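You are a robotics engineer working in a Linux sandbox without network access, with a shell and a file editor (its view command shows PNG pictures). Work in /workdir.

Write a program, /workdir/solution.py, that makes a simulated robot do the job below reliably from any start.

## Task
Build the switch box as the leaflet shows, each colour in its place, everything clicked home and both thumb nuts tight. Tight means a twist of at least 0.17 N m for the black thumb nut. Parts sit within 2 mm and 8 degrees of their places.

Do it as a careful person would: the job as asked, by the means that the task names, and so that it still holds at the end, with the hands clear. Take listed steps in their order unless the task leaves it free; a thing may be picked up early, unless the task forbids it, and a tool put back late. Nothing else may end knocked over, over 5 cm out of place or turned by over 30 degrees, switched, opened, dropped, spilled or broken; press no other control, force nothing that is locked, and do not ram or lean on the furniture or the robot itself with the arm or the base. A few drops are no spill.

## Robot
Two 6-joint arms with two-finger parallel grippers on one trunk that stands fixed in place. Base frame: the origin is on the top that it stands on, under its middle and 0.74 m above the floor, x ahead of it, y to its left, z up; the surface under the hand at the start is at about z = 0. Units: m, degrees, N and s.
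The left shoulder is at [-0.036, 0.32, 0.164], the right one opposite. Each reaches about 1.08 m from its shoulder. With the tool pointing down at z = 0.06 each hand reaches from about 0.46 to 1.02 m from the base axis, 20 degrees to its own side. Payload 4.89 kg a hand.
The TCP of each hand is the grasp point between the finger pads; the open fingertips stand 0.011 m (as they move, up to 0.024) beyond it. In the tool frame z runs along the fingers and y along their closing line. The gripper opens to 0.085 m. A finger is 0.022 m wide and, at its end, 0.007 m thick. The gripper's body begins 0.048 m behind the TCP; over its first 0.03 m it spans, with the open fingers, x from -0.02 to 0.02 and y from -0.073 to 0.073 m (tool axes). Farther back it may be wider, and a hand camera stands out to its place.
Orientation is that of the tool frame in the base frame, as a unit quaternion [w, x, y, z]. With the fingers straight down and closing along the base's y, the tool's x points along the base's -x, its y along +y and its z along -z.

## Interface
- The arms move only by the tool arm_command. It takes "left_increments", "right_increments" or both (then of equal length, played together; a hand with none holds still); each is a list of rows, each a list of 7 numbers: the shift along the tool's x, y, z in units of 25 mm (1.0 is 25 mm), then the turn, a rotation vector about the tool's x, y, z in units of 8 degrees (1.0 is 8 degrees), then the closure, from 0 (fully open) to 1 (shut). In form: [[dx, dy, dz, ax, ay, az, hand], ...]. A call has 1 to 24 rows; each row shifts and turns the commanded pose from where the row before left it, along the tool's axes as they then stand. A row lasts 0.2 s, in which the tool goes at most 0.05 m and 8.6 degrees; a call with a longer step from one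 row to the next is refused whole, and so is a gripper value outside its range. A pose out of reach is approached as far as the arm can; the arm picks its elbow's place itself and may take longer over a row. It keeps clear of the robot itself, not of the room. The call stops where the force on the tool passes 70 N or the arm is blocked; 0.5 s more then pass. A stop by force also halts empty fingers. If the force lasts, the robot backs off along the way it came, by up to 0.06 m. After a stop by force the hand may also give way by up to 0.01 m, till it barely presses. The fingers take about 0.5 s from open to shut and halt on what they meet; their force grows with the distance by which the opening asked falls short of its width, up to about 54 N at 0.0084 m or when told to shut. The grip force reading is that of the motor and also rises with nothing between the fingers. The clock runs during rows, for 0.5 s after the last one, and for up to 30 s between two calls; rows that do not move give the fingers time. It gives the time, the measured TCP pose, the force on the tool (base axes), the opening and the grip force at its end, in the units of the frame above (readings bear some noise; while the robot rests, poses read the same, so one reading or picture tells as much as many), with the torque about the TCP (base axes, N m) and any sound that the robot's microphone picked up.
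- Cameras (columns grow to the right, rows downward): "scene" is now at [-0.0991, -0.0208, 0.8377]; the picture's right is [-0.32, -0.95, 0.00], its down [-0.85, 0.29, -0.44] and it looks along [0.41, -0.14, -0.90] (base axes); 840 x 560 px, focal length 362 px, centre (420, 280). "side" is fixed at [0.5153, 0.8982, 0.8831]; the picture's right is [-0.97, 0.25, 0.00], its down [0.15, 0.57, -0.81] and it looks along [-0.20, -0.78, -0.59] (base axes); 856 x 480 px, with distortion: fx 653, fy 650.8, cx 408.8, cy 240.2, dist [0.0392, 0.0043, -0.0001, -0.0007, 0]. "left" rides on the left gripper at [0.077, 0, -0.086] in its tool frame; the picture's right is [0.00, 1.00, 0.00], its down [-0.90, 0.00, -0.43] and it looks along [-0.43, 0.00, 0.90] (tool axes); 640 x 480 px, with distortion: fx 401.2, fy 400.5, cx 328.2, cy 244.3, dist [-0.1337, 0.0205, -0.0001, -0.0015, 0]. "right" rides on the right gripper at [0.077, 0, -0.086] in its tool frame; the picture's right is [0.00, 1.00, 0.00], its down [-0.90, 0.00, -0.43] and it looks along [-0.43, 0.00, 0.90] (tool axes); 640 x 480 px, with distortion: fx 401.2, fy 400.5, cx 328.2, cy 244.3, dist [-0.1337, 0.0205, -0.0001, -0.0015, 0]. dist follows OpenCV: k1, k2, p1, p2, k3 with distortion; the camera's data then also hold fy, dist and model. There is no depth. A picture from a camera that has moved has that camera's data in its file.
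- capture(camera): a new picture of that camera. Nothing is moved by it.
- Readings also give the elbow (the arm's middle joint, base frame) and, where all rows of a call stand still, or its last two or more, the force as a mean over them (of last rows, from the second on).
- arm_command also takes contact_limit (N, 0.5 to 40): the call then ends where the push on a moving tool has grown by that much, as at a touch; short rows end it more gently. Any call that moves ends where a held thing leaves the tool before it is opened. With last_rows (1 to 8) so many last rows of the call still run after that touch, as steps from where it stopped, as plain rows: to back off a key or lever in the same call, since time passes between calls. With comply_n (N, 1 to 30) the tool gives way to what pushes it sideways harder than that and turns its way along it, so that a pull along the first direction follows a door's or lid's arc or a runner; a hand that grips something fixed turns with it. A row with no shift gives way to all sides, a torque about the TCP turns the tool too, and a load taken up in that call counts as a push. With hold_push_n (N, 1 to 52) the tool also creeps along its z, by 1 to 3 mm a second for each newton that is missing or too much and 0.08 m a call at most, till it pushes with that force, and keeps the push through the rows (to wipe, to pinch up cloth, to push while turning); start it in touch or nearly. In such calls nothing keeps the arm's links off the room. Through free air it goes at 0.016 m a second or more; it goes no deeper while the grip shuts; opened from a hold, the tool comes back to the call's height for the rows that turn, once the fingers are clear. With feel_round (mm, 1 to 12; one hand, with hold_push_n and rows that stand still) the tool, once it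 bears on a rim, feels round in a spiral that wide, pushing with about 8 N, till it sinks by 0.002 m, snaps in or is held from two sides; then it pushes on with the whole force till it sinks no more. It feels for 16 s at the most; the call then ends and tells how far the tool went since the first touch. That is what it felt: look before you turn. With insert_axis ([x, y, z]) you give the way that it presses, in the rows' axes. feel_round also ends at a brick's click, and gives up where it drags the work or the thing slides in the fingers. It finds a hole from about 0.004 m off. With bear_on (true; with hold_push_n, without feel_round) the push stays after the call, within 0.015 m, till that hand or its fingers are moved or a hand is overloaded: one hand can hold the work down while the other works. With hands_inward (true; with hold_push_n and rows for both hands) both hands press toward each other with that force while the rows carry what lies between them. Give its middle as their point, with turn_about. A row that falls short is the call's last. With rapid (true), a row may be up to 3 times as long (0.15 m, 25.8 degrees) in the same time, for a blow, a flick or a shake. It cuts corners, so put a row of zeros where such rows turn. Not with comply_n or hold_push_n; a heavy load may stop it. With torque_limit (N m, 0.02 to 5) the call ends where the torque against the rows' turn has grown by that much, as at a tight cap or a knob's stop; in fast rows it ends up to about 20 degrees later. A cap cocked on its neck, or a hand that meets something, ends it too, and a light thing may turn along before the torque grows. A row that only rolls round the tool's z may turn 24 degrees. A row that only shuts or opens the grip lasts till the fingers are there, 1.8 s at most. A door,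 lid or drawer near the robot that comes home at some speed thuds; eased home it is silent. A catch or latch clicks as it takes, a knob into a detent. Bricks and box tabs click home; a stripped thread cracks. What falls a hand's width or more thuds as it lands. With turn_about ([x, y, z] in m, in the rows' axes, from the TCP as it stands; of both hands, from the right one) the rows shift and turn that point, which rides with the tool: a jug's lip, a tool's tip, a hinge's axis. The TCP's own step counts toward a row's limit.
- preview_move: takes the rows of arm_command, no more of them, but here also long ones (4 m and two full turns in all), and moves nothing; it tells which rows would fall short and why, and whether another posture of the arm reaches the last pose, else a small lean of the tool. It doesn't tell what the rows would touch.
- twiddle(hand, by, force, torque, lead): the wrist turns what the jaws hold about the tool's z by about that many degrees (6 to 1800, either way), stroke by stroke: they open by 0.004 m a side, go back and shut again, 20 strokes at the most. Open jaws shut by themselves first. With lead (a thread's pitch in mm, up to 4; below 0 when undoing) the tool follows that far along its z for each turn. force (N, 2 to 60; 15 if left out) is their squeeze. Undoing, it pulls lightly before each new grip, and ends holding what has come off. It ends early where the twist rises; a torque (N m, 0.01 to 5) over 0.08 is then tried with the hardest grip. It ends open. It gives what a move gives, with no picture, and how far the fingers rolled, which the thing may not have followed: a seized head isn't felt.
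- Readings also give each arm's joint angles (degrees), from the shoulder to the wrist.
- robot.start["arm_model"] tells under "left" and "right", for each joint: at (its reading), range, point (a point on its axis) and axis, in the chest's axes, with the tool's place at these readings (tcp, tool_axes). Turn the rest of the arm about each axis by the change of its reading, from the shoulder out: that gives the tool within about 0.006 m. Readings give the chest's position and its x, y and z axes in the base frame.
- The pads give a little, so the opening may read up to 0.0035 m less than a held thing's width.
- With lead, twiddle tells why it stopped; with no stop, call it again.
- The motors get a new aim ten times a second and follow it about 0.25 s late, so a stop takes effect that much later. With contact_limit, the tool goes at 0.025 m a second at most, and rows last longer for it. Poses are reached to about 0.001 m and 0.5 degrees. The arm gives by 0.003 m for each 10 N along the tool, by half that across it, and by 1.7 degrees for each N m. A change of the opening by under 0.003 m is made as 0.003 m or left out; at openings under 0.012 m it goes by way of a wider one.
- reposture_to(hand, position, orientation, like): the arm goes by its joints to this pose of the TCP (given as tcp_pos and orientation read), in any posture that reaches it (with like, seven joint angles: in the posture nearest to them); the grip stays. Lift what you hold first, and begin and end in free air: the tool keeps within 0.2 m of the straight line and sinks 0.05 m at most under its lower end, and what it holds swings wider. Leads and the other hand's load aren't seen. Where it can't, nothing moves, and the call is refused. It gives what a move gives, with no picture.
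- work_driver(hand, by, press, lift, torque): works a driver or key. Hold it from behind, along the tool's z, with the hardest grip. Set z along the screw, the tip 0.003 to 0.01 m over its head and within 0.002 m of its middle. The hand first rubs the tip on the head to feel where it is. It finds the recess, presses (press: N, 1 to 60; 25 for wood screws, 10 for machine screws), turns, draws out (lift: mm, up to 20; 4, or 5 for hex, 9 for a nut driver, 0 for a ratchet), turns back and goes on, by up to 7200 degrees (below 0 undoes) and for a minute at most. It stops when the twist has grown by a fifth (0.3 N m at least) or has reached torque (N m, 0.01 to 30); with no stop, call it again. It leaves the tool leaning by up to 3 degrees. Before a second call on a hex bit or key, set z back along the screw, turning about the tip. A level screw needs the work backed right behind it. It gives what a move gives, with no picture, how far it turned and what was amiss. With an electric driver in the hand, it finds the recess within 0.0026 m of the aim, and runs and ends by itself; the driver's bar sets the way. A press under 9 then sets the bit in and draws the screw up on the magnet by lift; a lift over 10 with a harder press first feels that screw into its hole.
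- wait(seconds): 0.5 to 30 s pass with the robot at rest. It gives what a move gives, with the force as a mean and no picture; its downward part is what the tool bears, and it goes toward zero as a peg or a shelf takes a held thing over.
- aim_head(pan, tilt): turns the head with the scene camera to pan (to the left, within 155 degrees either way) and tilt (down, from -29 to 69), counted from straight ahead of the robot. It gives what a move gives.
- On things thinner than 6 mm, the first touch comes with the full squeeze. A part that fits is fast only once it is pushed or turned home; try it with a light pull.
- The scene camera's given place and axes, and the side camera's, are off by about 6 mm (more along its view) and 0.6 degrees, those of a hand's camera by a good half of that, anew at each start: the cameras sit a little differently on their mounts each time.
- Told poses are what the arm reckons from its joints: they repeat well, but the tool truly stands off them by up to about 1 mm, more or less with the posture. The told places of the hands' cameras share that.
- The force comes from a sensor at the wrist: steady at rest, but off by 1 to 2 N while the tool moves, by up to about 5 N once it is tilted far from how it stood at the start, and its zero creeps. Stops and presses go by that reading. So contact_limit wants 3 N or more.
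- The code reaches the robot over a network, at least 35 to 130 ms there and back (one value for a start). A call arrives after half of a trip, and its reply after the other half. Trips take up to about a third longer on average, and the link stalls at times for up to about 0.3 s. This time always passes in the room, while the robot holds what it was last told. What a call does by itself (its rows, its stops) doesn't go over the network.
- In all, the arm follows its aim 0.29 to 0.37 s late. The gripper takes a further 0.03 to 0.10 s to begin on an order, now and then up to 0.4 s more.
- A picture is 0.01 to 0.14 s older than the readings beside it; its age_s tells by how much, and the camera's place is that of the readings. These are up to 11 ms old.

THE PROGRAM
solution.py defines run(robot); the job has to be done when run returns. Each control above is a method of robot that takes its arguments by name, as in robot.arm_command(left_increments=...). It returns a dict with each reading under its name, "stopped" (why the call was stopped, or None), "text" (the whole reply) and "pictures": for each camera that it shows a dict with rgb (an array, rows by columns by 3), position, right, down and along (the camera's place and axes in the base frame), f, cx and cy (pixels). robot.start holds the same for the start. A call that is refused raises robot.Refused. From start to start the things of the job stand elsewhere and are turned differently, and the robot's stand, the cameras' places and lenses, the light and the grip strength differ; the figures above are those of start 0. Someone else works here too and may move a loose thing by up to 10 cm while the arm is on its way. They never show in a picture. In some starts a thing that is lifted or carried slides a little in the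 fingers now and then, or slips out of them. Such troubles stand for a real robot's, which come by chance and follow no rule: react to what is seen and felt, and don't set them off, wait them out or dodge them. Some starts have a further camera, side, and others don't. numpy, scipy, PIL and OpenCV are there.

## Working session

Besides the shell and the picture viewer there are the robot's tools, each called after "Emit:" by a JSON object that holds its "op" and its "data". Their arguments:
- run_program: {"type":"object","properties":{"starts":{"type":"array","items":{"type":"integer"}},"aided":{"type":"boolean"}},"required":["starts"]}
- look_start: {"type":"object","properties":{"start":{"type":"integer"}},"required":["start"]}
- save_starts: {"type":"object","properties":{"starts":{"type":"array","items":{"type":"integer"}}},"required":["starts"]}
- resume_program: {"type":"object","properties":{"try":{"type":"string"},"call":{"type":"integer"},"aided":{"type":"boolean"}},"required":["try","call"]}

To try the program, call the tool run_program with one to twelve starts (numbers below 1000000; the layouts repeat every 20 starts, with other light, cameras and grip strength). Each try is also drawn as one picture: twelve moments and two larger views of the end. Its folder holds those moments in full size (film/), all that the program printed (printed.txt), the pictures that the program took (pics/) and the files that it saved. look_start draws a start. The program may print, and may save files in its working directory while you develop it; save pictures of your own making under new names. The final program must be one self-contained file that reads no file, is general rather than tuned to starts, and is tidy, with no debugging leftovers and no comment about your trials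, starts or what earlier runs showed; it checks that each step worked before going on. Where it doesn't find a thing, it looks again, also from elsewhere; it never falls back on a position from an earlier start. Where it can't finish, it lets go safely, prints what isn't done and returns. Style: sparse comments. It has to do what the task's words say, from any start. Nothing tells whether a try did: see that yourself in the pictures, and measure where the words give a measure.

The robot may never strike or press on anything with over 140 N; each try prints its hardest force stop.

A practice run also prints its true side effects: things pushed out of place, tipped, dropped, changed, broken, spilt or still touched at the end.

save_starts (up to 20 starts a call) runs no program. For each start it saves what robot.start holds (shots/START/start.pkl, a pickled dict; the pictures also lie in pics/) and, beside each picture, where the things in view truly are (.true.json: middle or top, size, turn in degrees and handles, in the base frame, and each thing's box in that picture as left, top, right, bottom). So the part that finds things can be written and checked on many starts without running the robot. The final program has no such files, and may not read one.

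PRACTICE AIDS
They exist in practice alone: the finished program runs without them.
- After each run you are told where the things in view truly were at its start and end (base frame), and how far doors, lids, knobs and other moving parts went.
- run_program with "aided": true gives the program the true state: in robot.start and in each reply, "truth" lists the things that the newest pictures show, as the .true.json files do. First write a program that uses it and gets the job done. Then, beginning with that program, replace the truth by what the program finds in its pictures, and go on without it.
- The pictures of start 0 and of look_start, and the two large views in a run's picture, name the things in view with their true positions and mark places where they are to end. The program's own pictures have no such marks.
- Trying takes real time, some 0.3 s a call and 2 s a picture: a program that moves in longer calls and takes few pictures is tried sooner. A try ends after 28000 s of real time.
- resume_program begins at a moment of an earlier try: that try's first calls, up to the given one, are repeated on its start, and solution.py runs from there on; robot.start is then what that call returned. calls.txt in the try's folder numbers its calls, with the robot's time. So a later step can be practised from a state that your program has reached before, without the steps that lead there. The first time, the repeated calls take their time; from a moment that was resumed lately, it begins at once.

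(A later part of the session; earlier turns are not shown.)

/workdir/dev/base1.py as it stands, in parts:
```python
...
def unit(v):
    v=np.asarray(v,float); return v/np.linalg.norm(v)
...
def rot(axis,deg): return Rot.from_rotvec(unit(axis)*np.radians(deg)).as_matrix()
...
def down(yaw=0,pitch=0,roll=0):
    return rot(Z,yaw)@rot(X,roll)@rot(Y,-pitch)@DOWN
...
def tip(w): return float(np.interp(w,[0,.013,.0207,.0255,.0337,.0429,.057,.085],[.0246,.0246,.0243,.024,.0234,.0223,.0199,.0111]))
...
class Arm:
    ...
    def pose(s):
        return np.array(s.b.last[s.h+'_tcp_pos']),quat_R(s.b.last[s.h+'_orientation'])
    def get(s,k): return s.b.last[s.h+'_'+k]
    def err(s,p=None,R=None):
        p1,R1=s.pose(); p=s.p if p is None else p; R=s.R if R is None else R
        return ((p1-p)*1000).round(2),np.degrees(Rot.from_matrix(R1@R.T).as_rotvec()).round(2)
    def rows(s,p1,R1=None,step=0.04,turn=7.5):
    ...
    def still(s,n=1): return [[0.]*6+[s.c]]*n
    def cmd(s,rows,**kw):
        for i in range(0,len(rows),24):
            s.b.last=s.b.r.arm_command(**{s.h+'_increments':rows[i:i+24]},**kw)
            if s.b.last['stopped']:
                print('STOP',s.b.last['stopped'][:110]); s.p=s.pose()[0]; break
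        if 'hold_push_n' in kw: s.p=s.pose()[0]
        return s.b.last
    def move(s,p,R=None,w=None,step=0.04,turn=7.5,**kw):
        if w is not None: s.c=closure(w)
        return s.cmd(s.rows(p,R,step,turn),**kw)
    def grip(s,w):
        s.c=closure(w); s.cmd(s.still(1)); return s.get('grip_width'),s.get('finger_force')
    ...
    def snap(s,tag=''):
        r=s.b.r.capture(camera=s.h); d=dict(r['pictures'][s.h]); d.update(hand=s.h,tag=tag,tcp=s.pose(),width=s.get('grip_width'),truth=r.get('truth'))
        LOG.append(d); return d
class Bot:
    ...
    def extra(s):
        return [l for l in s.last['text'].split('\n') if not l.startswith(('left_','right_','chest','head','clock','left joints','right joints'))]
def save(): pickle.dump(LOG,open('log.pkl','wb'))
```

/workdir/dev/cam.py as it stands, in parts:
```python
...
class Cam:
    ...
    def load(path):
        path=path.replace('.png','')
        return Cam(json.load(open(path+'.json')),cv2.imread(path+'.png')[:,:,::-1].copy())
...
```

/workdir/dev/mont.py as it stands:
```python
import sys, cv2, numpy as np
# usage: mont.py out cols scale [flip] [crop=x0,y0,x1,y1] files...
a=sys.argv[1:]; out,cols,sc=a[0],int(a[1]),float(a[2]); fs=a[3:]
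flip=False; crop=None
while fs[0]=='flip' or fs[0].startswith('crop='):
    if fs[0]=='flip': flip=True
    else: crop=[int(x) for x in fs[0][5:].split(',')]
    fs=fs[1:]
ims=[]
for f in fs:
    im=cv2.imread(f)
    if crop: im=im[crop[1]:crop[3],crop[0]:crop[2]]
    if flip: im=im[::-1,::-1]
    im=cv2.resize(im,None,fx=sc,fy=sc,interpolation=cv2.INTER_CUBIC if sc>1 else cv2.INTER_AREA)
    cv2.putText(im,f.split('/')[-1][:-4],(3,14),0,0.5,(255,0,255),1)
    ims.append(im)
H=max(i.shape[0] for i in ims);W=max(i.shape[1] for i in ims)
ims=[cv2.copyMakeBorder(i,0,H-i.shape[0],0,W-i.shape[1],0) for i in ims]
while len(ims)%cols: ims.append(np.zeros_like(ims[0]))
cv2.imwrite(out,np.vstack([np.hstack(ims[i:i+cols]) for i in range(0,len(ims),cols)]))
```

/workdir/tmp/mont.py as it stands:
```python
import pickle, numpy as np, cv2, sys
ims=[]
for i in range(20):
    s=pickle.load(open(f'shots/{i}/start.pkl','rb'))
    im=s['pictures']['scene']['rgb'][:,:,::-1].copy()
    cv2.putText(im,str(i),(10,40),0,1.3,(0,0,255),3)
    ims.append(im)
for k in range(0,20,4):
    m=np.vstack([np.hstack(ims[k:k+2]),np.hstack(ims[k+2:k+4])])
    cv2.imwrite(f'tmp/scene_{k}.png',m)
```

View /workdir/tmp/m.png

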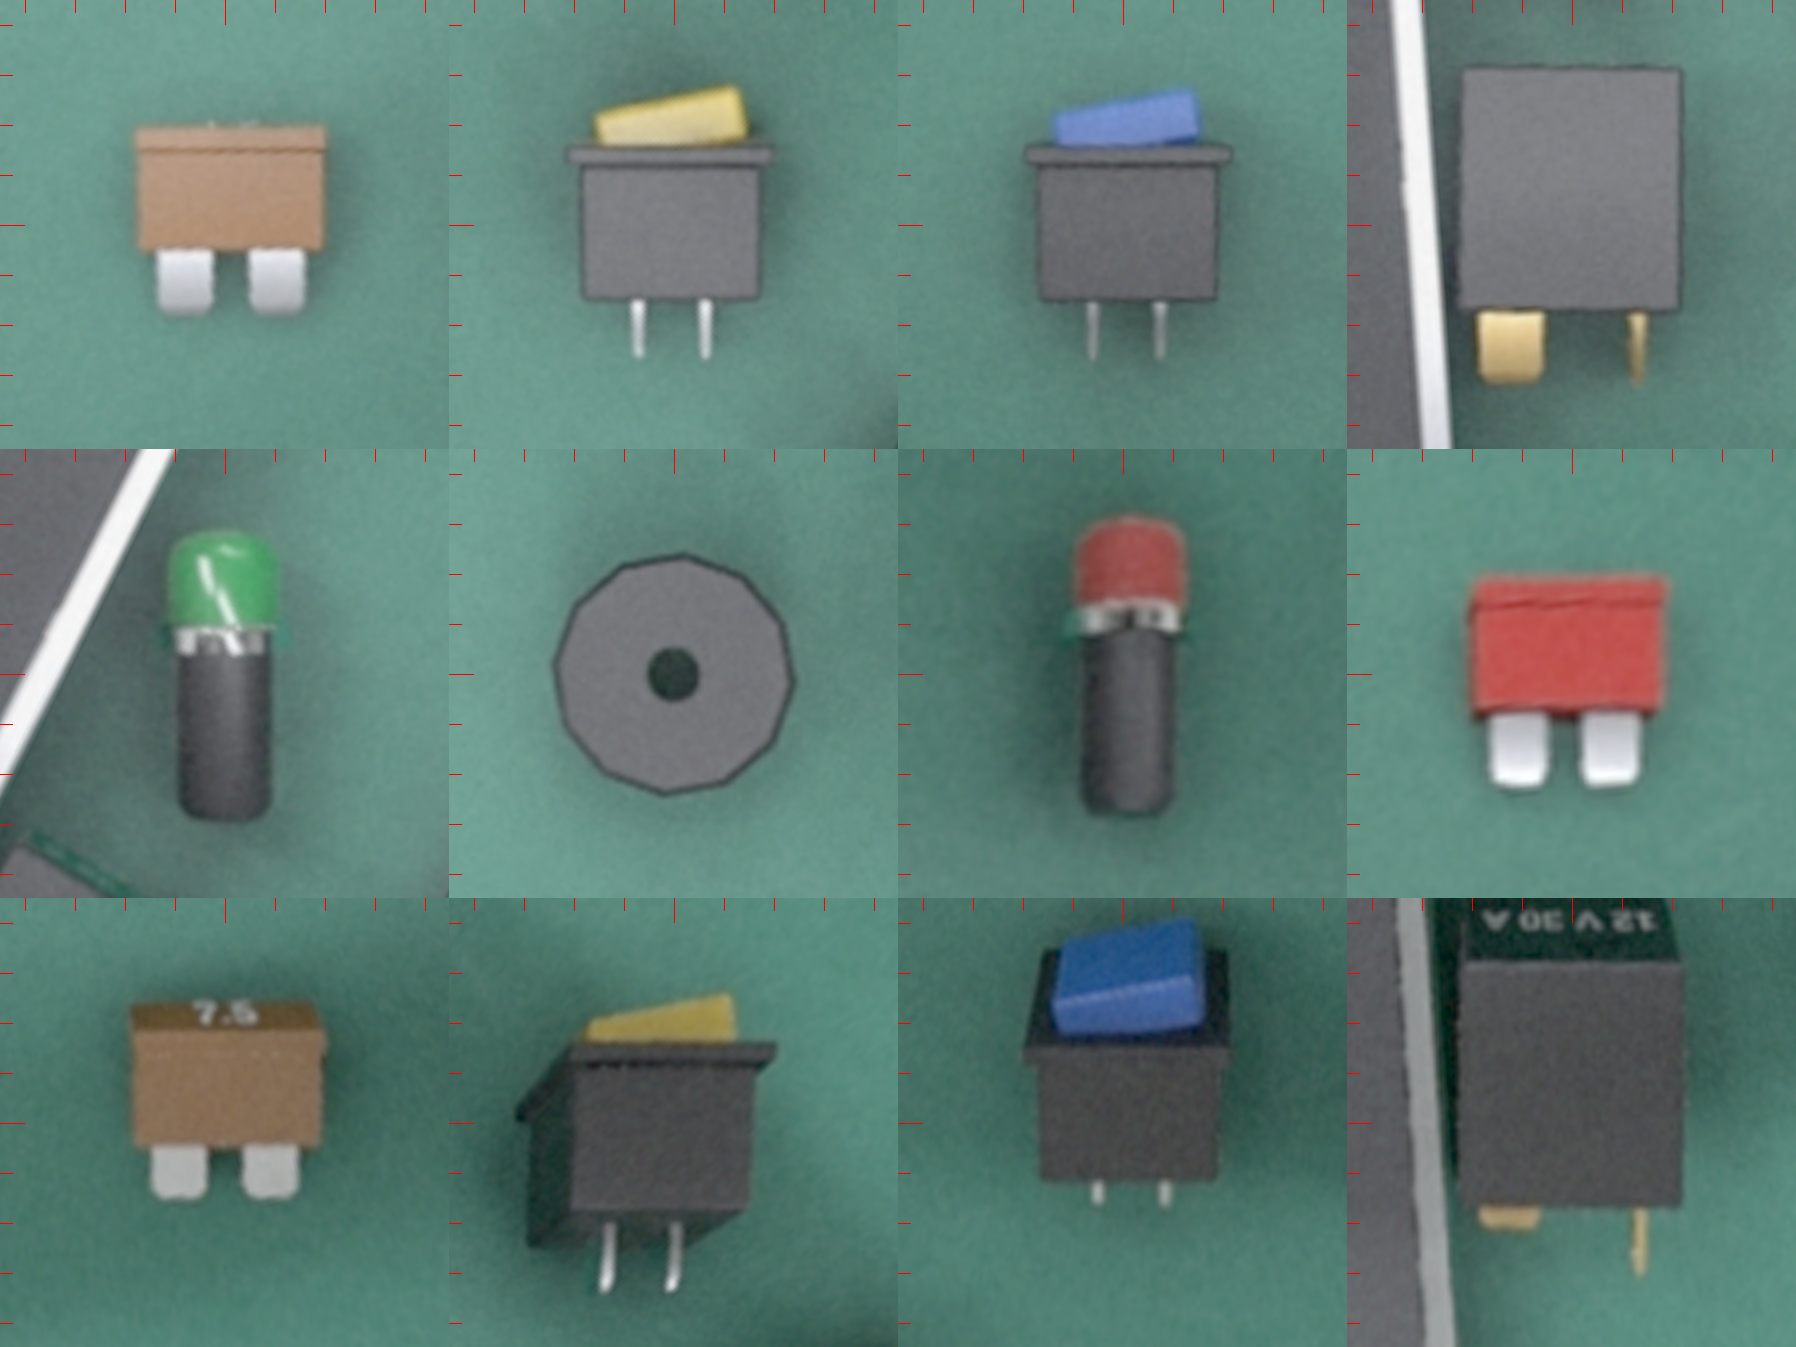

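```bash
cd /workdir; cat > dev/exp1.py <<'EOF'
def frame(R,p):
    T=np.eye(4);T[:3,:3]=R;T[:3,3]=p;return T
inv=np.linalg.inv
def axes(y,z):
    z=unit(z);x=unit(np.cross(y,z));return np.c_[x,np.cross(z,x),z]
def truth(b,name):
    for t in b.last.get('truth') or []:
        if t['name']==name: return t
def show(b,name):
    t=truth(b,name); print('   truth',name,t and (t['centre'],t['yaw'],t['tilt']))
def lying(t,mid,relay=False):
    a=np.radians(t['yaw']+(90 if relay else 0)); d=np.array([np.cos(a),np.sin(a),0]); tl=np.radians(90-t['tilt'])
    zp=-d*np.cos(tl)+Z*np.sin(tl)
    if relay: xp=np.cross(d,Z); R=np.c_[xp,np.cross(zp,xp),zp]
    else: R=axes(np.cross(zp,Z),zp)
    return frame(R,np.array(t['centre'])-zp*mid),d
def tool(a): 
    p,R=a.pose(); return frame(R,p)
def goto(a,T,back=0,**k): return a.move(T[:3,3]-T[:3,2]*back,T[:3,:3],**k)
def pick(b,A,T,d,edge,width,gap,squeeze=.006,side=None):
    x=-d if (side is None and d[0]>0) or side==1 else d
    R=np.c_[x,np.cross(-Z,x),-Z]
    p=T[:3,3]-d*(edge-.011); p[2]=tip(width)+gap
    A.move(p+[0,0,.12],R,w=width+.009); A.move(p+[0,0,.02],R)
    A.move(p,R,step=.007); print('pick err',A.err(),'grip',A.grip(width-squeeze),A.get('wrist_force'))
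    held=inv(tool(A))@T
    A.move(p+[0,0,.12]); print('lifted',A.get('grip_width'),A.get('finger_force'))
    return held
def hand(b,A,B,held,tipz,width,parallel,squeeze=.009,H=np.array([.3,-.08,.16])):
    s=1 if B.h=='left' else -1
    zB=unit([0,-s,-1]); zA=unit([0,s,-1])
    # part orientation: head toward B, A's z toward zA
    zp=-zB; za=held[:3,:3].T@Z
    Rp=axes(zA,zp)@axes(za,Z).T
    Tp=frame(Rp,H); TA=Tp@inv(held)
    yA=TA[:3,1]
    if parallel: RB=axes(np.cross(zB,zA),zB)
    else:
        RB=axes(np.cross(zB,yA),zB)
        if RB[0,0]>0: RB=RB@rot(Z,180)
    goto(B,frame(RB,H-zB*(tipz+tip(width))),.12,w=width+.01)
    goto(A,TA); A.cmd(A.still(2))
    Tp=tool(A)@held
    TB=frame(RB,Tp[:3,3]-zB*(tipz+tip(width)))
    goto(B,TB,.03); B.snap('pre'); A.snap('pre')
    goto(B,TB,step=.008); print('B err',B.err(),B.get('wrist_force'),A.get('wrist_force')); B.snap('at')
    print('B grip',B.grip(max(width-squeeze,0)),B.get('wrist_force'),A.get('wrist_force'))
    heldB=inv(tool(B))@tool(A)@held
    A.grip(A.get('grip_width')+.012); print('released',B.get('grip_width'),B.get('finger_force'),B.get('wrist_force'))
    A.move(A.p-A.R[:,2]*.06); B.snap('held')
    print('heldB',heldB[:3,3]*1000,heldB[:3,:3].round(3).tolist())
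    return heldB
def tool_for(held,seat,flip=False):
    T=seat@frame(rot(Z,180*flip),[0,0,0])@inv(held); return T
CH=frame(rot(Z,-90),[.305,.14,0])
def seat(x,y,z): return CH@frame(np.eye(3),[x,y,z])
def report(b,B,tag,z0=0): print(tag,(B.pose()[0]*1000).round(1),B.get('wrist_force'),B.get('moment'),B.get('grip_width'),b.last['clock'],b.extra())
EOF
cat dev/base1.py dev/exp1.py > solution.py; cat >> solution.py <<'EOF'
def run(robot):
    b=Bot(robot); L,R=b.L,b.R
    L.move([0.35,0.45,0.3])
    T,d=lying(dict(centre=[.4461,.1194,.0023],yaw=-12,tilt=87),.0029)
    held=pick(b,R,T,d,.0055,.0186,.0006)
    R.snap('lift'); R.move([.35,-.2,.2])
    hb=hand(b,R,L,held,.0068,.005,False)
    R.move([.35,-.35,.25],down(0))
    S=seat(.062,0,.013)
    T=max((tool_for(hb,S,f) for f in (0,1)),key=lambda T:-T[0,0])
    goto(L,T,.1); goto(L,T,.012); L.snap('above'); report(b,L,'above'); print('home at',T[:3,3])
    goto(L,T,.0085); report(b,L,'near')
    for k in range(12):
        L.move(L.p-[0,0,.0015]); report(b,L,f'step{k}')
        if k in (2,5,11): L.snap('step')
    L.grip(.015); L.move(L.p+[0,0,.04]); L.snap('done')
    save()
EOF
```

```text
(no output)
```

Emit:
{"op": "run_program", "data": {"starts": [14]}}

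```text
start 14: the program ran to its end; ended at 49 s after 43 calls; force stops 0; side effects: none; picture: runs/007_start14/film.png
truly, at the start (base frame, m): steel chassis middle [0.305, 0.14, 0.036], turned -90.0 degrees; grey cover middle [0.419, 0.279, 0.028], turned -70.0 degrees; brown blade fuse middle [0.446, 0.12, 0.002], turned -12.0 degrees; red blade fuse middle [0.202, 0.201, 0.002], turned -5.0 degrees; yellow blade fuse middle [0.402, -0.089, 0.002], turned 131.0 degrees; plug-in relay middle [0.333, -0.016, 0.008], turned -94.0 degrees; black thumb nut middle [0.199, -0.16, 0.008], turned -56.0 degrees; black thumb nut middle [0.219, 0.015, 0.008], turned 175.0 degrees; panel voltmeter middle [0.446, -0.03, 0.011], turned -78.0 degrees; red rocker switch middle [0.142, -0.075, 0.007], turned -5.0 degrees; green rocker switch middle [0.215, -0.109, 0.007], turned 102.0 degrees; yellow rocker switch middle [0.4, 0.067, 0.007], turned -135.0 degrees; blue rocker switch middle [0.397, 0.023, 0.007], turned 7.0 degrees; red pilot lamp middle [0.371, 0.122, 0.006], turned -172.0 degrees; green pilot lamp middle [0.293, -0.016, 0.006], turned 27.0 degrees; yellow pilot lamp middle [0.453, -0.136, 0.006], turned 117.0 degrees
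truly, at the end (base frame, m): steel chassis middle [0.305, 0.137, 0.036], turned -90.0 degrees; grey cover middle [0.419, 0.279, 0.028], turned -70.0 degrees; brown blade fuse middle [0.306, 0.074, 0.023], turned -90.0 degrees; red blade fuse middle [0.202, 0.201, 0.002], turned -5.0 degrees; yellow blade fuse middle [0.402, -0.089, 0.002], turned 131.0 degrees; plug-in relay middle [0.333, -0.016, 0.008], turned -94.0 degrees; black thumb nut middle [0.199, -0.16, 0.008], turned -56.0 degrees; black thumb nut middle [0.219, 0.015, 0.008], turned 175.0 degrees; panel voltmeter middle [0.446, -0.03, 0.011], turned -78.0 degrees; red rocker switch middle [0.142, -0.075, 0.007], turned -5.0 degrees; green rocker switch middle [0.215, -0.109, 0.007], turned 102.0 degrees; yellow rocker switch middle [0.4, 0.067, 0.007], turned -135.0 degrees; blue rocker switch middle [0.397, 0.023, 0.007], turned 7.0 degrees; red pilot lamp middle [0.371, 0.122, 0.006], turned -172.0 degrees; green pilot lamp middle [0.293, -0.016, 0.006], turned 27.0 degrees; yellow pilot lamp middle [0.453, -0.136, 0.006], turned 117.0 degrees
pick err (array([0.89, 0.15, 0.12]), array([0.14, 0.22, 0.07])) grip (0.0185, 28.0) [1.1, 0.4, 0.9]
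lifted 0.0185 28.0
B err (array([0.4 , 0.18, 0.84]), array([-0.03, -0.17,  0.19])) [0.5, -2.4, 2.4] [-1.3, 0.4, -0.1]
B grip (0.0052, 44.1) [0.9, -2.0, 2.6] [-1.3, 0.1, 0.6]
released 0.0052 44.4 [0.8, -2.6, 2.4]
heldB [ 0.3791  0.5379 32.1169] [[-0.002, -1.0, -0.001], [-1.0, 0.002, -0.006], [0.006, 0.001, -1.0]]
above [306.2  77.7  58. ] [0.2, -0.1, 0.3] [0.02, 0.02, 0.04] 0.0052 33.7 []
home at [0.3053 0.0777 0.0451]
near [306.1  78.   54.2] [0.2, -0.1, 0.0] [0.01, 0.04, 0.03] 0.0052 34.7 []
step0 [306.2  77.9  53.5] [0.1, -0.3, 1.7] [0.11, -0.01, 0.03] 0.0052 35.6 []
step1 [306.3  77.9  53. ] [-0.3, 0.1, 4.7] [0.1, 0.04, 0.04] 0.0052 36.6 []
step2 [306.4  77.9  52.7] [-0.9, 0.6, 8.0] [0.11, 0.06, 0.03] 0.0052 37.5 []
step3 [306.5  77.9  52.7] [-2.5, 1.5, 12.1] [0.11, 0.02, 0.03] 0.0052 38.5 []
step4 [306.5  77.8  52.7] [-3.6, 2.7, 18.2] [0.15, 0.18, 0.02] 0.0052 39.5 []
step5 [306.5  77.8  52.7] [-4.0, 2.8, 20.2] [0.16, 0.13, 0.03] 0.0052 40.4 []
step6 [306.6  77.2  52.5] [-5.6, 2.0, 25.0] [0.15, -0.01, 0.05] 0.0052 41.4 []
step7 [306.6  77.2  52.4] [-5.8, 0.6, 26.9] [0.07, 0.05, 0.06] 0.0052 42.3 []
step8 [306.6  76.9  52.4] [-7.3, 0.6, 33.3] [0.14, 0.18, 0.04] 0.0052 43.3 []
step9 [306.4  76.5  52.4] [-4.9, 0.8, 35.2] [0.15, 0.2, 0.04] 0.0052 44.2 []
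step10 [306.3  75.1  52. ] [-6.1, -1.8, 37.9] [0.04, 0.2, 0.03] 0.0052 45.1 []
step11 [306.7  76.7  49.9] [-5.9, 3.2, 38.2] [0.14, 0.15, 0.04] 0.0052 46.1 []
```

```bash
cd /workdir; cat > dev/last.sh <<'EOF'
#!/bin/bash
# montage of the pictures of the newest run: last.sh cols scale [crop]
R=$(ls -d /workdir/runs/* | tail -1)
python3 /workdir/dev/mont.py /workdir/tmp/m.png $1 $2 $3 $(ls $R/pics/*.png | grep -v /000_)
EOF
chmod +x dev/last.sh; dev/last.sh 5 1.5 crop=210,170,450,410
```

```text
(no output)
```

View /workdir/tmp/m.png

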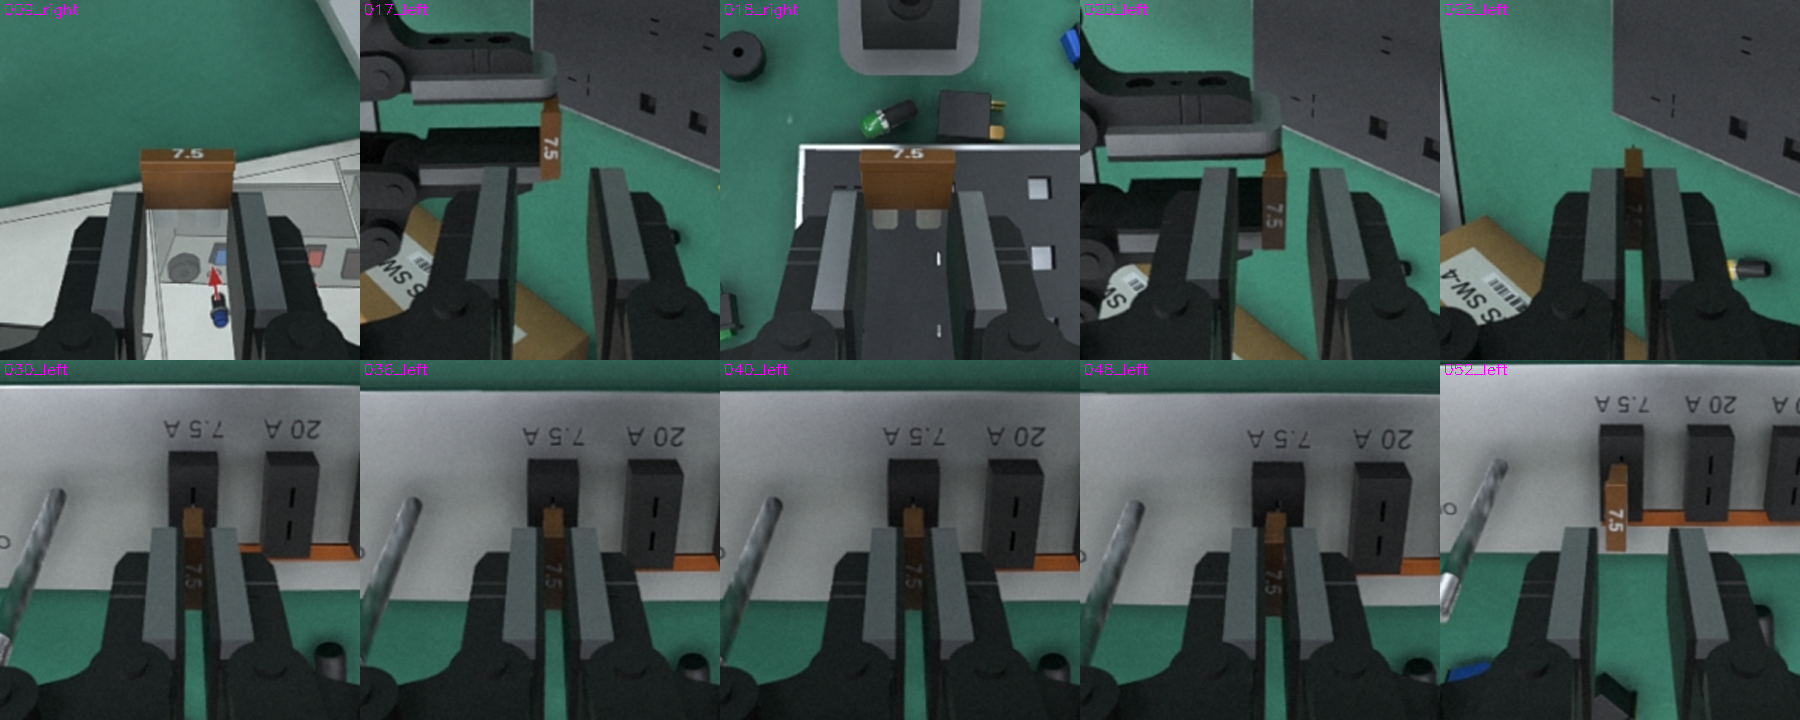

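```bash
cd /workdir; sed -n 18,28p runs/007_start14/calls.txt; cat dev/base1.py dev/exp1.py > solution.py; cat >> solution.py <<'EOF'
def run(robot):
    b=Bot(robot); L,R=b.L,b.R
    L.c=1.
    report(b,L,'start')
    L.cmd(L.still(3),hold_push_n=25,feel_round=2); report(b,L,'feel'); L.snap()
    L.cmd(L.still(3)); report(b,L,'after')
    L.grip(.015); L.move(L.p+[0,0,.04]); L.snap('done')
    save()
EOF
```

```text
18 25.9 s arm_command
19 27.0 s arm_command
20 27.1 s capture
21 30.4 s arm_command
22 32.4 s arm_command
23 33.7 s arm_command
24 33.8 s capture
25 34.7 s arm_command
26 35.6 s arm_command
27 36.6 s arm_command
28 37.5 s arm_command
```

Emit:
{"op": "resume_program", "data": {"try": "007_start14", "call": 25, "aided": true}}

```text
start 14: the program ran to its end; ended at 56 s after 6 calls; force stops 0; side effects: none; picture: runs/008_start14/film.png
truly, at the start (base frame, m): steel chassis middle [0.305, 0.14, 0.036], turned -90.0 degrees; grey cover middle [0.419, 0.279, 0.028], turned -70.0 degrees; brown blade fuse middle [0.446, 0.12, 0.002], turned -12.0 degrees; red blade fuse middle [0.202, 0.201, 0.002], turned -5.0 degrees; yellow blade fuse middle [0.402, -0.089, 0.002], turned 131.0 degrees; plug-in relay middle [0.333, -0.016, 0.008], turned -94.0 degrees; black thumb nut middle [0.199, -0.16, 0.008], turned -56.0 degrees; black thumb nut middle [0.219, 0.015, 0.008], turned 175.0 degrees; panel voltmeter middle [0.446, -0.03, 0.011], turned -78.0 degrees; red rocker switch middle [0.142, -0.075, 0.007], turned -5.0 degrees; green rocker switch middle [0.215, -0.109, 0.007], turned 102.0 degrees; yellow rocker switch middle [0.4, 0.067, 0.007], turned -135.0 degrees; blue rocker switch middle [0.397, 0.023, 0.007],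 turned 7.0 degrees; red pilot lamp middle [0.371, 0.122, 0.006], turned -172.0 degrees; green pilot lamp middle [0.293, -0.016, 0.006], turned 27.0 degrees; yellow pilot lamp middle [0.453, -0.136, 0.006], turned 117.0 degrees
truly, at the end (base frame, m): steel chassis middle [0.304, 0.14, 0.036], turned -90.0 degrees; grey cover middle [0.419, 0.279, 0.028], turned -70.0 degrees; brown blade fuse middle [0.304, 0.078, 0.022], turned -90.0 degrees; red blade fuse middle [0.202, 0.201, 0.002], turned -5.0 degrees; yellow blade fuse middle [0.402, -0.089, 0.002], turned 131.0 degrees; plug-in relay middle [0.333, -0.016, 0.008], turned -94.0 degrees; black thumb nut middle [0.199, -0.16, 0.008], turned -56.0 degrees; black thumb nut middle [0.219, 0.015, 0.008], turned 175.0 degrees; panel voltmeter middle [0.446, -0.03, 0.011], turned -78.0 degrees; red rocker switch middle [0.142, -0.075, 0.007], turned -5.0 degrees; green rocker switch middle [0.215, -0.109, 0.007], turned 102.0 degrees; yellow rocker switch middle [0.4, 0.067, 0.007], turned -135.0 degrees; blue rocker switch middle [0.397, 0.023, 0.007], turned 7.0 degrees; red pilot lamp middle [0.371, 0.122, 0.006], turned -172.0 degrees; green pilot lamp middle [0.293, -0.016, 0.006], turned 27.0 degrees; yellow pilot lamp middle [0.453, -0.136, 0.006], turned 117.0 degrees
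start [306.1  77.9  54.2] [0.2, -0.1, 0.0] [0.01, 0.04, 0.03] 0.0052 34.7 []
feel [305.1  78.   49.9] [-5.1, -2.5, 9.7] [0.0, 0.1, 0.03] 0.0048 52.0 ['the left tool went since the first touch: [-0.0014, 0.0001, -0.0027]']
after [305.1  78.   49.9] [-4.9, -2.3, 10.0] [0.0, 0.16, 0.04] 0.0048 53.5 []
```

```bash
cd /workdir; cat dev/base1.py dev/exp1.py > solution.py; cat >> solution.py <<'EOF'
def run(robot):
    b=Bot(robot); L,R=b.L,b.R
    L.c=1.
    report(b,L,'start'); L.snap()
    L.cmd(L.still(3),hold_push_n=25,feel_round=2); report(b,L,'feel'); L.snap(); show(b,'brown blade fuse')
    for k in range(10):
        L.move(L.p-[0,0,.0015]); report(b,L,f'step{k}')
        if k in (2,5,9): L.snap('step'); show(b,'brown blade fuse')
    L.move(L.p+[0,0,.01]);L.grip(.015); L.move(L.p+[0,0,.04]); L.snap('done')
    save()
EOF
```

```text
(no output)
```

Emit:
{"op": "resume_program", "data": {"try": "007_start14", "call": 25, "aided": true}}

```text
start 14: the program ran to its end; ended at 63 s after 20 calls; force stops 0; side effects: none; picture: runs/009_start14/film.png
truly, at the start (base frame, m): steel chassis middle [0.305, 0.14, 0.036], turned -90.0 degrees; grey cover middle [0.419, 0.279, 0.028], turned -70.0 degrees; brown blade fuse middle [0.446, 0.12, 0.002], turned -12.0 degrees; red blade fuse middle [0.202, 0.201, 0.002], turned -5.0 degrees; yellow blade fuse middle [0.402, -0.089, 0.002], turned 131.0 degrees; plug-in relay middle [0.333, -0.016, 0.008], turned -94.0 degrees; black thumb nut middle [0.199, -0.16, 0.008], turned -56.0 degrees; black thumb nut middle [0.219, 0.015, 0.008], turned 175.0 degrees; panel voltmeter middle [0.446, -0.03, 0.011], turned -78.0 degrees; red rocker switch middle [0.142, -0.075, 0.007], turned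 -5.0 degrees; green rocker switch middle [0.215, -0.109, 0.007], turned 102.0 degrees; yellow rocker switch middle [0.4, 0.067, 0.007], turned -135.0 degrees; blue rocker switch middle [0.397, 0.023, 0.007], turned 7.0 degrees; red pilot lamp middle [0.371, 0.122, 0.006], turned -172.0 degrees; green pilot lamp middle [0.293, -0.016, 0.006], turned 27.0 degrees; yellow pilot lamp middle [0.453, -0.136, 0.006], turned 117.0 degrees
truly, at the end (base frame, m): steel chassis middle [0.304, 0.139, 0.036], turned -91.0 degrees; grey cover middle [0.419, 0.279, 0.028], turned -70.0 degrees; brown blade fuse middle [0.304, 0.077, 0.018], turned -91.0 degrees; red blade fuse middle [0.202, 0.201, 0.002], turned -5.0 degrees; blue blade fuse middle [0.149, -0.288, 0.002], turned -76.0 degrees; yellow blade fuse middle [0.402, -0.089, 0.002], turned 131.0 degrees; plug-in relay middle [0.333, -0.016, 0.008], turned -94.0 degrees; black thumb nut middle [0.199, -0.16, 0.008], turned -56.0 degrees; black thumb nut middle [0.219, 0.015, 0.008], turned 175.0 degrees; panel voltmeter middle [0.446, -0.03, 0.011], turned -78.0 degrees; red rocker switch middle [0.142, -0.075, 0.007], turned -5.0 degrees; green rocker switch middle [0.215, -0.109, 0.007], turned 102.0 degrees; yellow rocker switch middle [0.4, 0.067, 0.007], turned -135.0 degrees; blue rocker switch middle [0.397, 0.023, 0.007], turned 7.0 degrees; red pilot lamp middle [0.371, 0.122, 0.006], turned -172.0 degrees; green pilot lamp middle [0.293, -0.016, 0.006], turned 27.0 degrees
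start [306.1  77.9  54.2] [0.2, -0.1, 0.0] [0.01, 0.04, 0.03] 0.0052 34.7 []
STOP stopped in row 3 (left hand): it sank and bears again, or is held from two sides; the commanded pose is now th
feel [303.3  79.6  50.1] [0.6, -0.7, 1.5] [0.0, 0.04, 0.01] 0.0052 49.7 ['the left tool went since the first touch: [-0.0032, 0.0018, -0.0024]', 'stopped in row 3 (left hand): it sank and bears again, or is held from two sides; the commanded pose is now the measured one']
   truth brown blade fuse ([0.303, 0.079, 0.022], -90.0, 3)
step0 [303.3  79.5  50.1] [-0.4, -0.3, 3.5] [0.08, 0.03, 0.01] 0.0052 50.8 []
step1 [303.3  79.5  50.1] [-1.5, 0.7, 8.9] [0.11, 0.1, 0.0] 0.0052 51.7 []
step2 [303.3  79.5  50.1] [-2.3, 1.5, 11.8] [0.09, 0.12, 0.0] 0.0052 52.6 []
   truth brown blade fuse ([0.303, 0.079, 0.022], -90.0, 3)
step3 [303.4  79.4  50.1] [-3.0, 2.2, 17.5] [0.15, 0.24, 0.0] 0.0052 53.6 []
step4 [303.4  79.3  50. ] [-4.2, 2.4, 20.0] [0.12, 0.19, 0.0] 0.0052 54.6 []
step5 [303.5  79.   49.7] [-5.1, 2.2, 25.1] [0.16, 0.26, 0.0] 0.0048 55.5 []
   truth brown blade fuse ([0.303, 0.079, 0.022], -90.0, 0)
step6 [303.6  79.   49.1] [-5.1, 0.6, 26.3] [0.03, 0.17, 0.0] 0.0052 56.5 []
step7 [303.6  79.   49.1] [-6.7, 1.0, 32.1] [0.08, 0.25, 0.0] 0.0052 57.5 []
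step8 [303.7  78.9  48.9] [-7.2, 1.1, 33.9] [0.07, 0.22, 0.0] 0.0052 58.4 []
step9 [303.8  78.9  47.1] [-3.5, 1.1, 32.4] [0.05, 0.23, 0.01] 0.0052 59.3 []
   truth brown blade fuse ([0.304, 0.078, 0.019], -90.0, 1)
```

```bash
cd /workdir; dev/last.sh 6 2.6 crop=278,220,398,380
```

```text
(no output)
```

View /workdir/tmp/m.png

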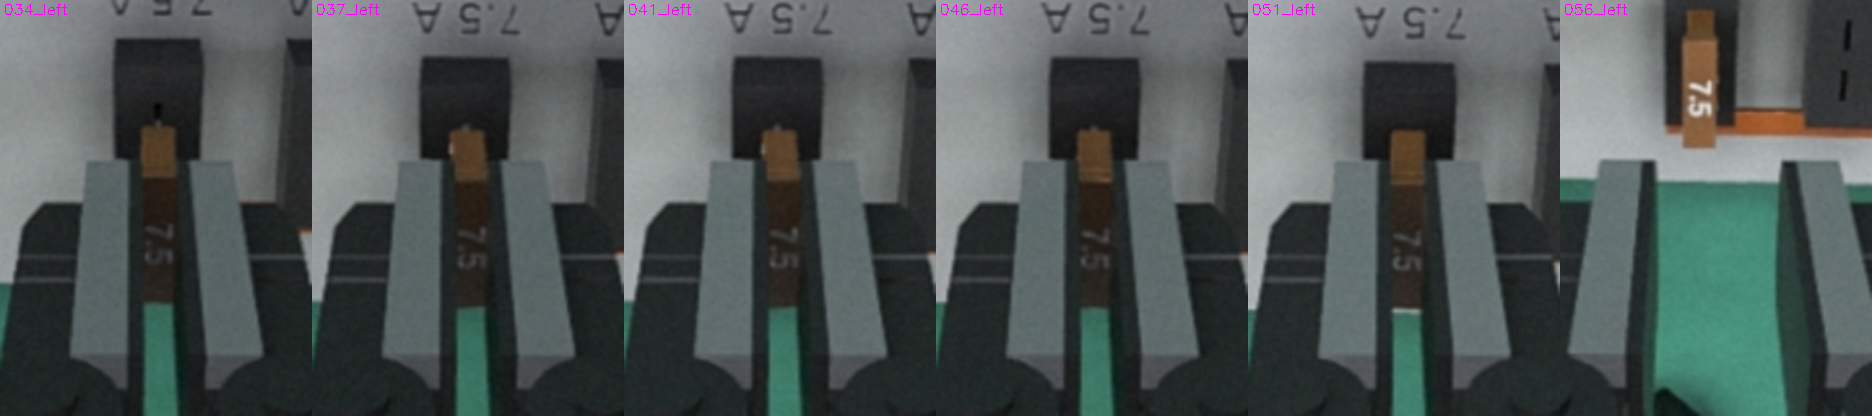

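```bash
cd /workdir; cat >> dev/exp1.py <<'EOF'
def report(b,B,tag): print(tag,(B.pose()[0]*1000).round(1),B.get('wrist_force'),B.get('grip_width'),[e[:90] for e in b.extra() if not e.startswith('stopped')])
def chassis(b):
    t=truth(b,'steel chassis'); print('chassis',t['centre'],t['yaw'])
    return frame(rot(Z,t['yaw']),[*t['centre'][:2],0])
def steps(b,B,n,d,lim,tag):
    out=[]
    for k in range(n):
        B.move(B.p-[0,0,d]); f=B.get('wrist_force'); out.append(f"{B.pose()[0][2]*1000:.1f}:{f[2]:.0f}"+''.join(b.extra()))
        if f[2]>lim: break
    print(tag,' '.join(out)); B.p=B.p; return
def unload(b,B):
    p=B.pose()[0]; B.move([p[0],p[1],p[2]])
def insert(b,B,hb,loc,pin,name,push=25,flips=(0,1),spin=0,r=1.5,lim=28,hold=None):
    B.move([.33,.1,.2],down(0)); B.snap(); S=chassis(b)@frame(rot(Z,spin),loc)
    T=max((tool_for(hb,S,f) for f in flips),key=lambda T:-T[0,0]+.1*T[1,0])
    goto(B,T,.09); goto(B,T,pin+.004); B.snap('above'); print('home at',(T[:3,3]*1000).round(1)); report(b,B,'above')
    B.cmd(B.rows(T[:3,3]+[0,0,(hold or 0)],step=.001),contact_limit=3); report(b,B,'touch')
    B.cmd(B.still(3),hold_push_n=push,feel_round=r); report(b,B,'feel'); B.snap(); show(b,name)
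    return T
def press(b,B,T,top,name,w=0.,lim=48):
    B.grip(B.get('grip_width')+.005); B.move(B.p+[0,0,.03]); B.snap(); show(b,name)
    B.grip(w+.0015)
    B.cmd(B.rows([*B.p[:2],top+tip(0)-.002],step=.002),contact_limit=3); report(b,B,'ontop'); print('expect',(top+tip(0))*1000)
    steps(b,B,14,.002,lim,'press'); B.move(B.p+[0,0,.06]); B.snap(); show(b,name)
EOF
cat dev/base1.py dev/exp1.py > solution.py; cat >> solution.py <<'EOF'
def run(robot):
    b=Bot(robot); L,R=b.L,b.R
    for name,c,yaw,x in (('brown blade fuse',[.4461,.1194,.0023],-12,.062),('red blade fuse',[.202,.201,.0023],-5,.014)):
        L.move([0.4,0.5,0.3],down(0))
        T,d=lying(dict(centre=c,yaw=yaw,tilt=87),.0029)
        held=pick(b,R,T,d,.0055,.0186,.0006,side=1 if x<.02 else None)
        R.move([.35,-.2,.2]); L.move([.35,.2,.25])
        hb=hand(b,R,L,held,.0068,.005,False)
        R.move([.35,-.35,.25],down(0))
        T=insert(b,L,hb,[x,0,.014],.0065,name)
        steps(b,L,12,.002,30,'push'); unload(b,L)
        press(b,L,T,.014+.0123,name)
    # relay: next to the tray, so take it across its length
    L.move([0.4,0.5,0.3],down(0))
    R.move([.335,-.0115,.15],down(90),w=.045); R.move([.335,-.0115,.04]); R.snap(); R.move([.335,-.0115,.15])
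    save()
EOF
```

```text
(no output)
```

Emit:
{"op": "run_program", "data": {"starts": [14], "aided": true}}

```text
start 14: the program ran to its end; ended at 173 s after 114 calls; force stops 0; side effects: none; picture: runs/010_start14/film.png
truly, at the start (base frame, m): steel chassis middle [0.305, 0.14, 0.036], turned -90.0 degrees; grey cover middle [0.419, 0.279, 0.028], turned -70.0 degrees; brown blade fuse middle [0.446, 0.12, 0.002], turned -12.0 degrees; red blade fuse middle [0.202, 0.201, 0.002], turned -5.0 degrees; yellow blade fuse middle [0.402, -0.089, 0.002], turned 131.0 degrees; plug-in relay middle [0.333, -0.016, 0.008], turned -94.0 degrees; black thumb nut middle [0.199, -0.16, 0.008], turned -56.0 degrees; black thumb nut middle [0.219, 0.015, 0.008], turned 175.0 degrees; panel voltmeter middle [0.446, -0.03, 0.011], turned -78.0 degrees; red rocker switch middle [0.142, -0.075, 0.007], turned -5.0 degrees; green rocker switch middle [0.215, -0.109, 0.007], turned 102.0 degrees; yellow rocker switch middle [0.4, 0.067, 0.007], turned -135.0 degrees; blue rocker switch middle [0.397, 0.023, 0.007], turned 7.0 degrees; red pilot lamp middle [0.371, 0.122, 0.006], turned -172.0 degrees; green pilot lamp middle [0.293, -0.016, 0.006], turned 27.0 degrees; yellow pilot lamp middle [0.453, -0.136, 0.006], turned 117.0 degrees
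truly, at the end (base frame, m): steel chassis middle [0.305, 0.136, 0.036], turned -90.0 degrees; grey cover middle [0.419, 0.279, 0.028], turned -70.0 degrees; brown blade fuse middle [0.305, 0.074, 0.017], turned -90.0 degrees; red blade fuse middle [0.202, 0.201, 0.002], turned -5.0 degrees; blue blade fuse middle [0.149, -0.288, 0.002], turned -76.0 degrees; yellow blade fuse middle [0.402, -0.089, 0.002], turned 131.0 degrees; plug-in relay middle [0.333, -0.016, 0.008], turned -94.0 degrees; black thumb nut middle [0.199, -0.16, 0.008], turned -56.0 degrees; black thumb nut middle [0.219, 0.015, 0.008], turned 175.0 degrees; panel voltmeter middle [0.446, -0.03, 0.011], turned -78.0 degrees; red rocker switch middle [0.142, -0.075, 0.007], turned -5.0 degrees; green rocker switch middle [0.215, -0.109, 0.007], turned 102.0 degrees; yellow rocker switch middle [0.4, 0.067, 0.007], turned -135.0 degrees; blue rocker switch middle [0.397, 0.023, 0.007], turned 7.0 degrees; red pilot lamp middle [0.371, 0.122, 0.006], turned -172.0 degrees; green pilot lamp middle [0.293, -0.016, 0.006], turned 27.0 degrees
pick err (array([ 0.09, -0.25,  0.52]), array([ 0.09, -0.24,  0.07])) grip (0.0185, 27.7) [1.2, 0.2, 0.6]
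lifted 0.0185 27.9
B err (array([-0.74,  0.66,  0.52]), array([-0.03,  0.15,  0.06])) [0.9, -2.4, 2.7] [-1.2, 0.2, 0.7]
B grip (0.0052, 44.2) [1.2, -1.8, 2.7] [-0.8, 0.1, 0.9]
released 0.0052 44.5 [1.2, -2.3, 2.8]
heldB [-0.878   0.1277 32.3029] [[-0.001, -1.0, 0.002], [-1.0, 0.001, 0.0], [-0.0, -0.002, -1.0]]
chassis [0.305, 0.14, 0.036] -90.0
home at [304.2  77.9  46.3]
above [303.   78.2  57.3] [0.3, -0.4, 0.0] 0.0052 []
STOP stopped in row 7 (left hand): the force on the tool changed by as much as was asked; the commanded pose now li
touch [303.4  77.9  53. ] [0.0, -0.5, 1.1] 0.0052 []
feel [303.6  77.7  51.1] [3.8, 0.2, 7.5] 0.0052 ['the left tool went since the first touch: [0.0, -0.0001, -0.0009]']
   truth brown blade fuse ([0.305, 0.078, 0.023], -89.0, 0)
push 51.1:13 51.1:15 51.1:21 50.2:26 49.0:28 48.9:32
   truth brown blade fuse ([0.304, 0.075, 0.021], -90.0, 1)
STOP stopped in row 13 (left hand): the force on the tool changed by as much as was asked; the commanded pose now l
ontop [301.1  76.7  54. ] [-0.2, -0.7, 1.2] 0.0 []
expect 50.9
press 53.8:6 53.6:11 53.6:14 53.5:20 53.3:26 53.2:30 53.0:36 49.7:32heard: snap 49.7:39 49.6:45 49.6:50
   truth brown blade fuse ([0.305, 0.074, 0.017], -90.0, 1)
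pick err (array([  5.34, -10.57, 118.32]), array([-0.33,  0.36,  0.07])) grip (0.0126, 0.1) [0.9, 0.3, 0.6]
lifted 0.0126 0.1
B err (array([-0.57,  0.45,  0.28]), array([ 0.08, -0.06,  0.15])) [1.1, -2.0, 2.8] [-1.0, 0.9, 0.7]
B grip (0.0, 38.0) [0.8, -2.3, 2.8] [-1.1, 1.2, 0.4]
released 0.0 37.6 [1.3, -1.9, 2.3]
heldB [-0.751  -0.2608 31.978 ] [[0.009, -1.0, -0.001], [-1.0, -0.009, 0.002], [-0.002, 0.001, -1.0]]
chassis [0.305, 0.136, 0.036] -90.0
home at [304.2 122.2  46. ]
above [303.5 123.   56.8] [0.3, 0.1, 0.5] 0.0 []
touch [303.9 122.8  46.1] [0.1, -0.1, 0.6] 0.0 []
feel [303.8 122.6  38.1] [-2.3, 1.4, 9.3] 0.0 ['the left tool went since the first touch: [0.0, 0.0, 0.0]']
   truth red blade fuse ([0.202, 0.201, 0.002], -5.0, 87)
push 38.1:12 38.1:18 38.0:24 38.0:30 38.0:36
   truth red blade fuse ([0.202, 0.201, 0.002], -5.0, 87)
ontop [303.7 123.1  46.5] [0.3, -0.2, 0.6] 0.0 []
expect 50.9
press 44.3:1 42.4:0 40.3:0 38.4:0 38.1:6 38.1:9 38.1:15 38.0:21 38.0:27 38.0:32 38.0:38 38.0:44 38.0:50
   truth red blade fuse ([0.202, 0.201, 0.002], -5.0, 87)
```

```bash
cd /workdir; head -22 $(ls -d runs/* | tail -1)/printed.txt | cut -c1-250; python3 - <<'EOF'
import json,glob,pickle
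import numpy as np
for i in range(20):
    th={}
    for f in glob.glob(f'/workdir/shots/{i}/pics/*.true.json'):
        for t in json.load(open(f))['things']:
            th[(t['name'],tuple(t['centre']))]=t
    print(i,[(k[0],t['centre'][2],t['tilt']) for k,t in th.items() if t['foot_top_z'][0]>0.003 or t['tilt'] not in (0,84,87,90) or (t['tilt']==0 and t['name'].split()[-1] in('fuse','switch','lamp','relay')) or (t['tilt']!=0 and t['name'].split()[-1] in('nut','voltmeter','cover'))])
EOF
```

```text
pick err (array([ 0.09, -0.25,  0.52]), array([ 0.09, -0.24,  0.07])) grip (0.0185, 27.7) [1.2, 0.2, 0.6]
lifted 0.0185 27.9
B err (array([-0.74,  0.66,  0.52]), array([-0.03,  0.15,  0.06])) [0.9, -2.4, 2.7] [-1.2, 0.2, 0.7]
B grip (0.0052, 44.2) [1.2, -1.8, 2.7] [-0.8, 0.1, 0.9]
released 0.0052 44.5 [1.2, -2.3, 2.8]
heldB [-0.878   0.1277 32.3029] [[-0.001, -1.0, 0.002], [-1.0, 0.001, 0.0], [-0.0, -0.002, -1.0]]
chassis [0.305, 0.14, 0.036] -90.0
home at [304.2  77.9  46.3]
above [303.   78.2  57.3] [0.3, -0.4, 0.0] 0.0052 []
STOP stopped in row 7 (left hand): the force on the tool changed by as much as was asked; the commanded pose now li
touch [303.4  77.9  53. ] [0.0, -0.5, 1.1] 0.0052 []
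feel [303.6  77.7  51.1] [3.8, 0.2, 7.5] 0.0052 ['the left tool went since the first touch: [0.0, -0.0001, -0.0009]']
   truth brown blade fuse ([0.305, 0.078, 0.023], -89.0, 0)
push 51.1:13 51.1:15 51.1:21 50.2:26 49.0:28 48.9:32
   truth brown blade fuse ([0.304, 0.075, 0.021], -90.0, 1)
STOP stopped in row 13 (left hand): the force on the tool changed by as much as was asked; the commanded pose now l
ontop [301.1  76.7  54. ] [-0.2, -0.7, 1.2] 0.0 []
expect 50.9
press 53.8:6 53.6:11 53.6:14 53.5:20 53.3:26 53.2:30 53.0:36 49.7:32heard: snap 49.7:39 49.6:45 49.6:50
   truth brown blade fuse ([0.305, 0.074, 0.017], -90.0, 1)
pick err (array([  5.34, -10.57, 118.32]), array([-0.33,  0.36,  0.07])) grip (0.0126, 0.1) [0.9, 0.3, 0.6]
lifted 0.0126 0.1
0 [('black thumb nut', 0.021, 0)]
1 [('panel voltmeter', 0.024, 0)]
2 [('panel voltmeter', 0.024, 0)]
3 []
4 []
5 [('black thumb nut', 0.021, 0), ('panel voltmeter', 0.019, 25)]
6 [('panel voltmeter', 0.024, 0)]
7 []
8 [('black thumb nut', 0.01, 28), ('yellow rocker switch', 0.01, 109)]
9 [('brown blade fuse', 0.016, 0)]
10 []
11 [('panel voltmeter', 0.024, 0)]
12 [('panel voltmeter', 0.024, 0)]
13 []
14 []
15 [('black thumb nut', 0.021, 0), ('black thumb nut', 0.008, 180)]
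16 []
17 [('black thumb nut', 0.021, 0), ('green rocker switch', 0.022, 4)]
18 [('panel voltmeter', 0.024, 0), ('green rocker switch', 0.01, 108)]
19 []
```

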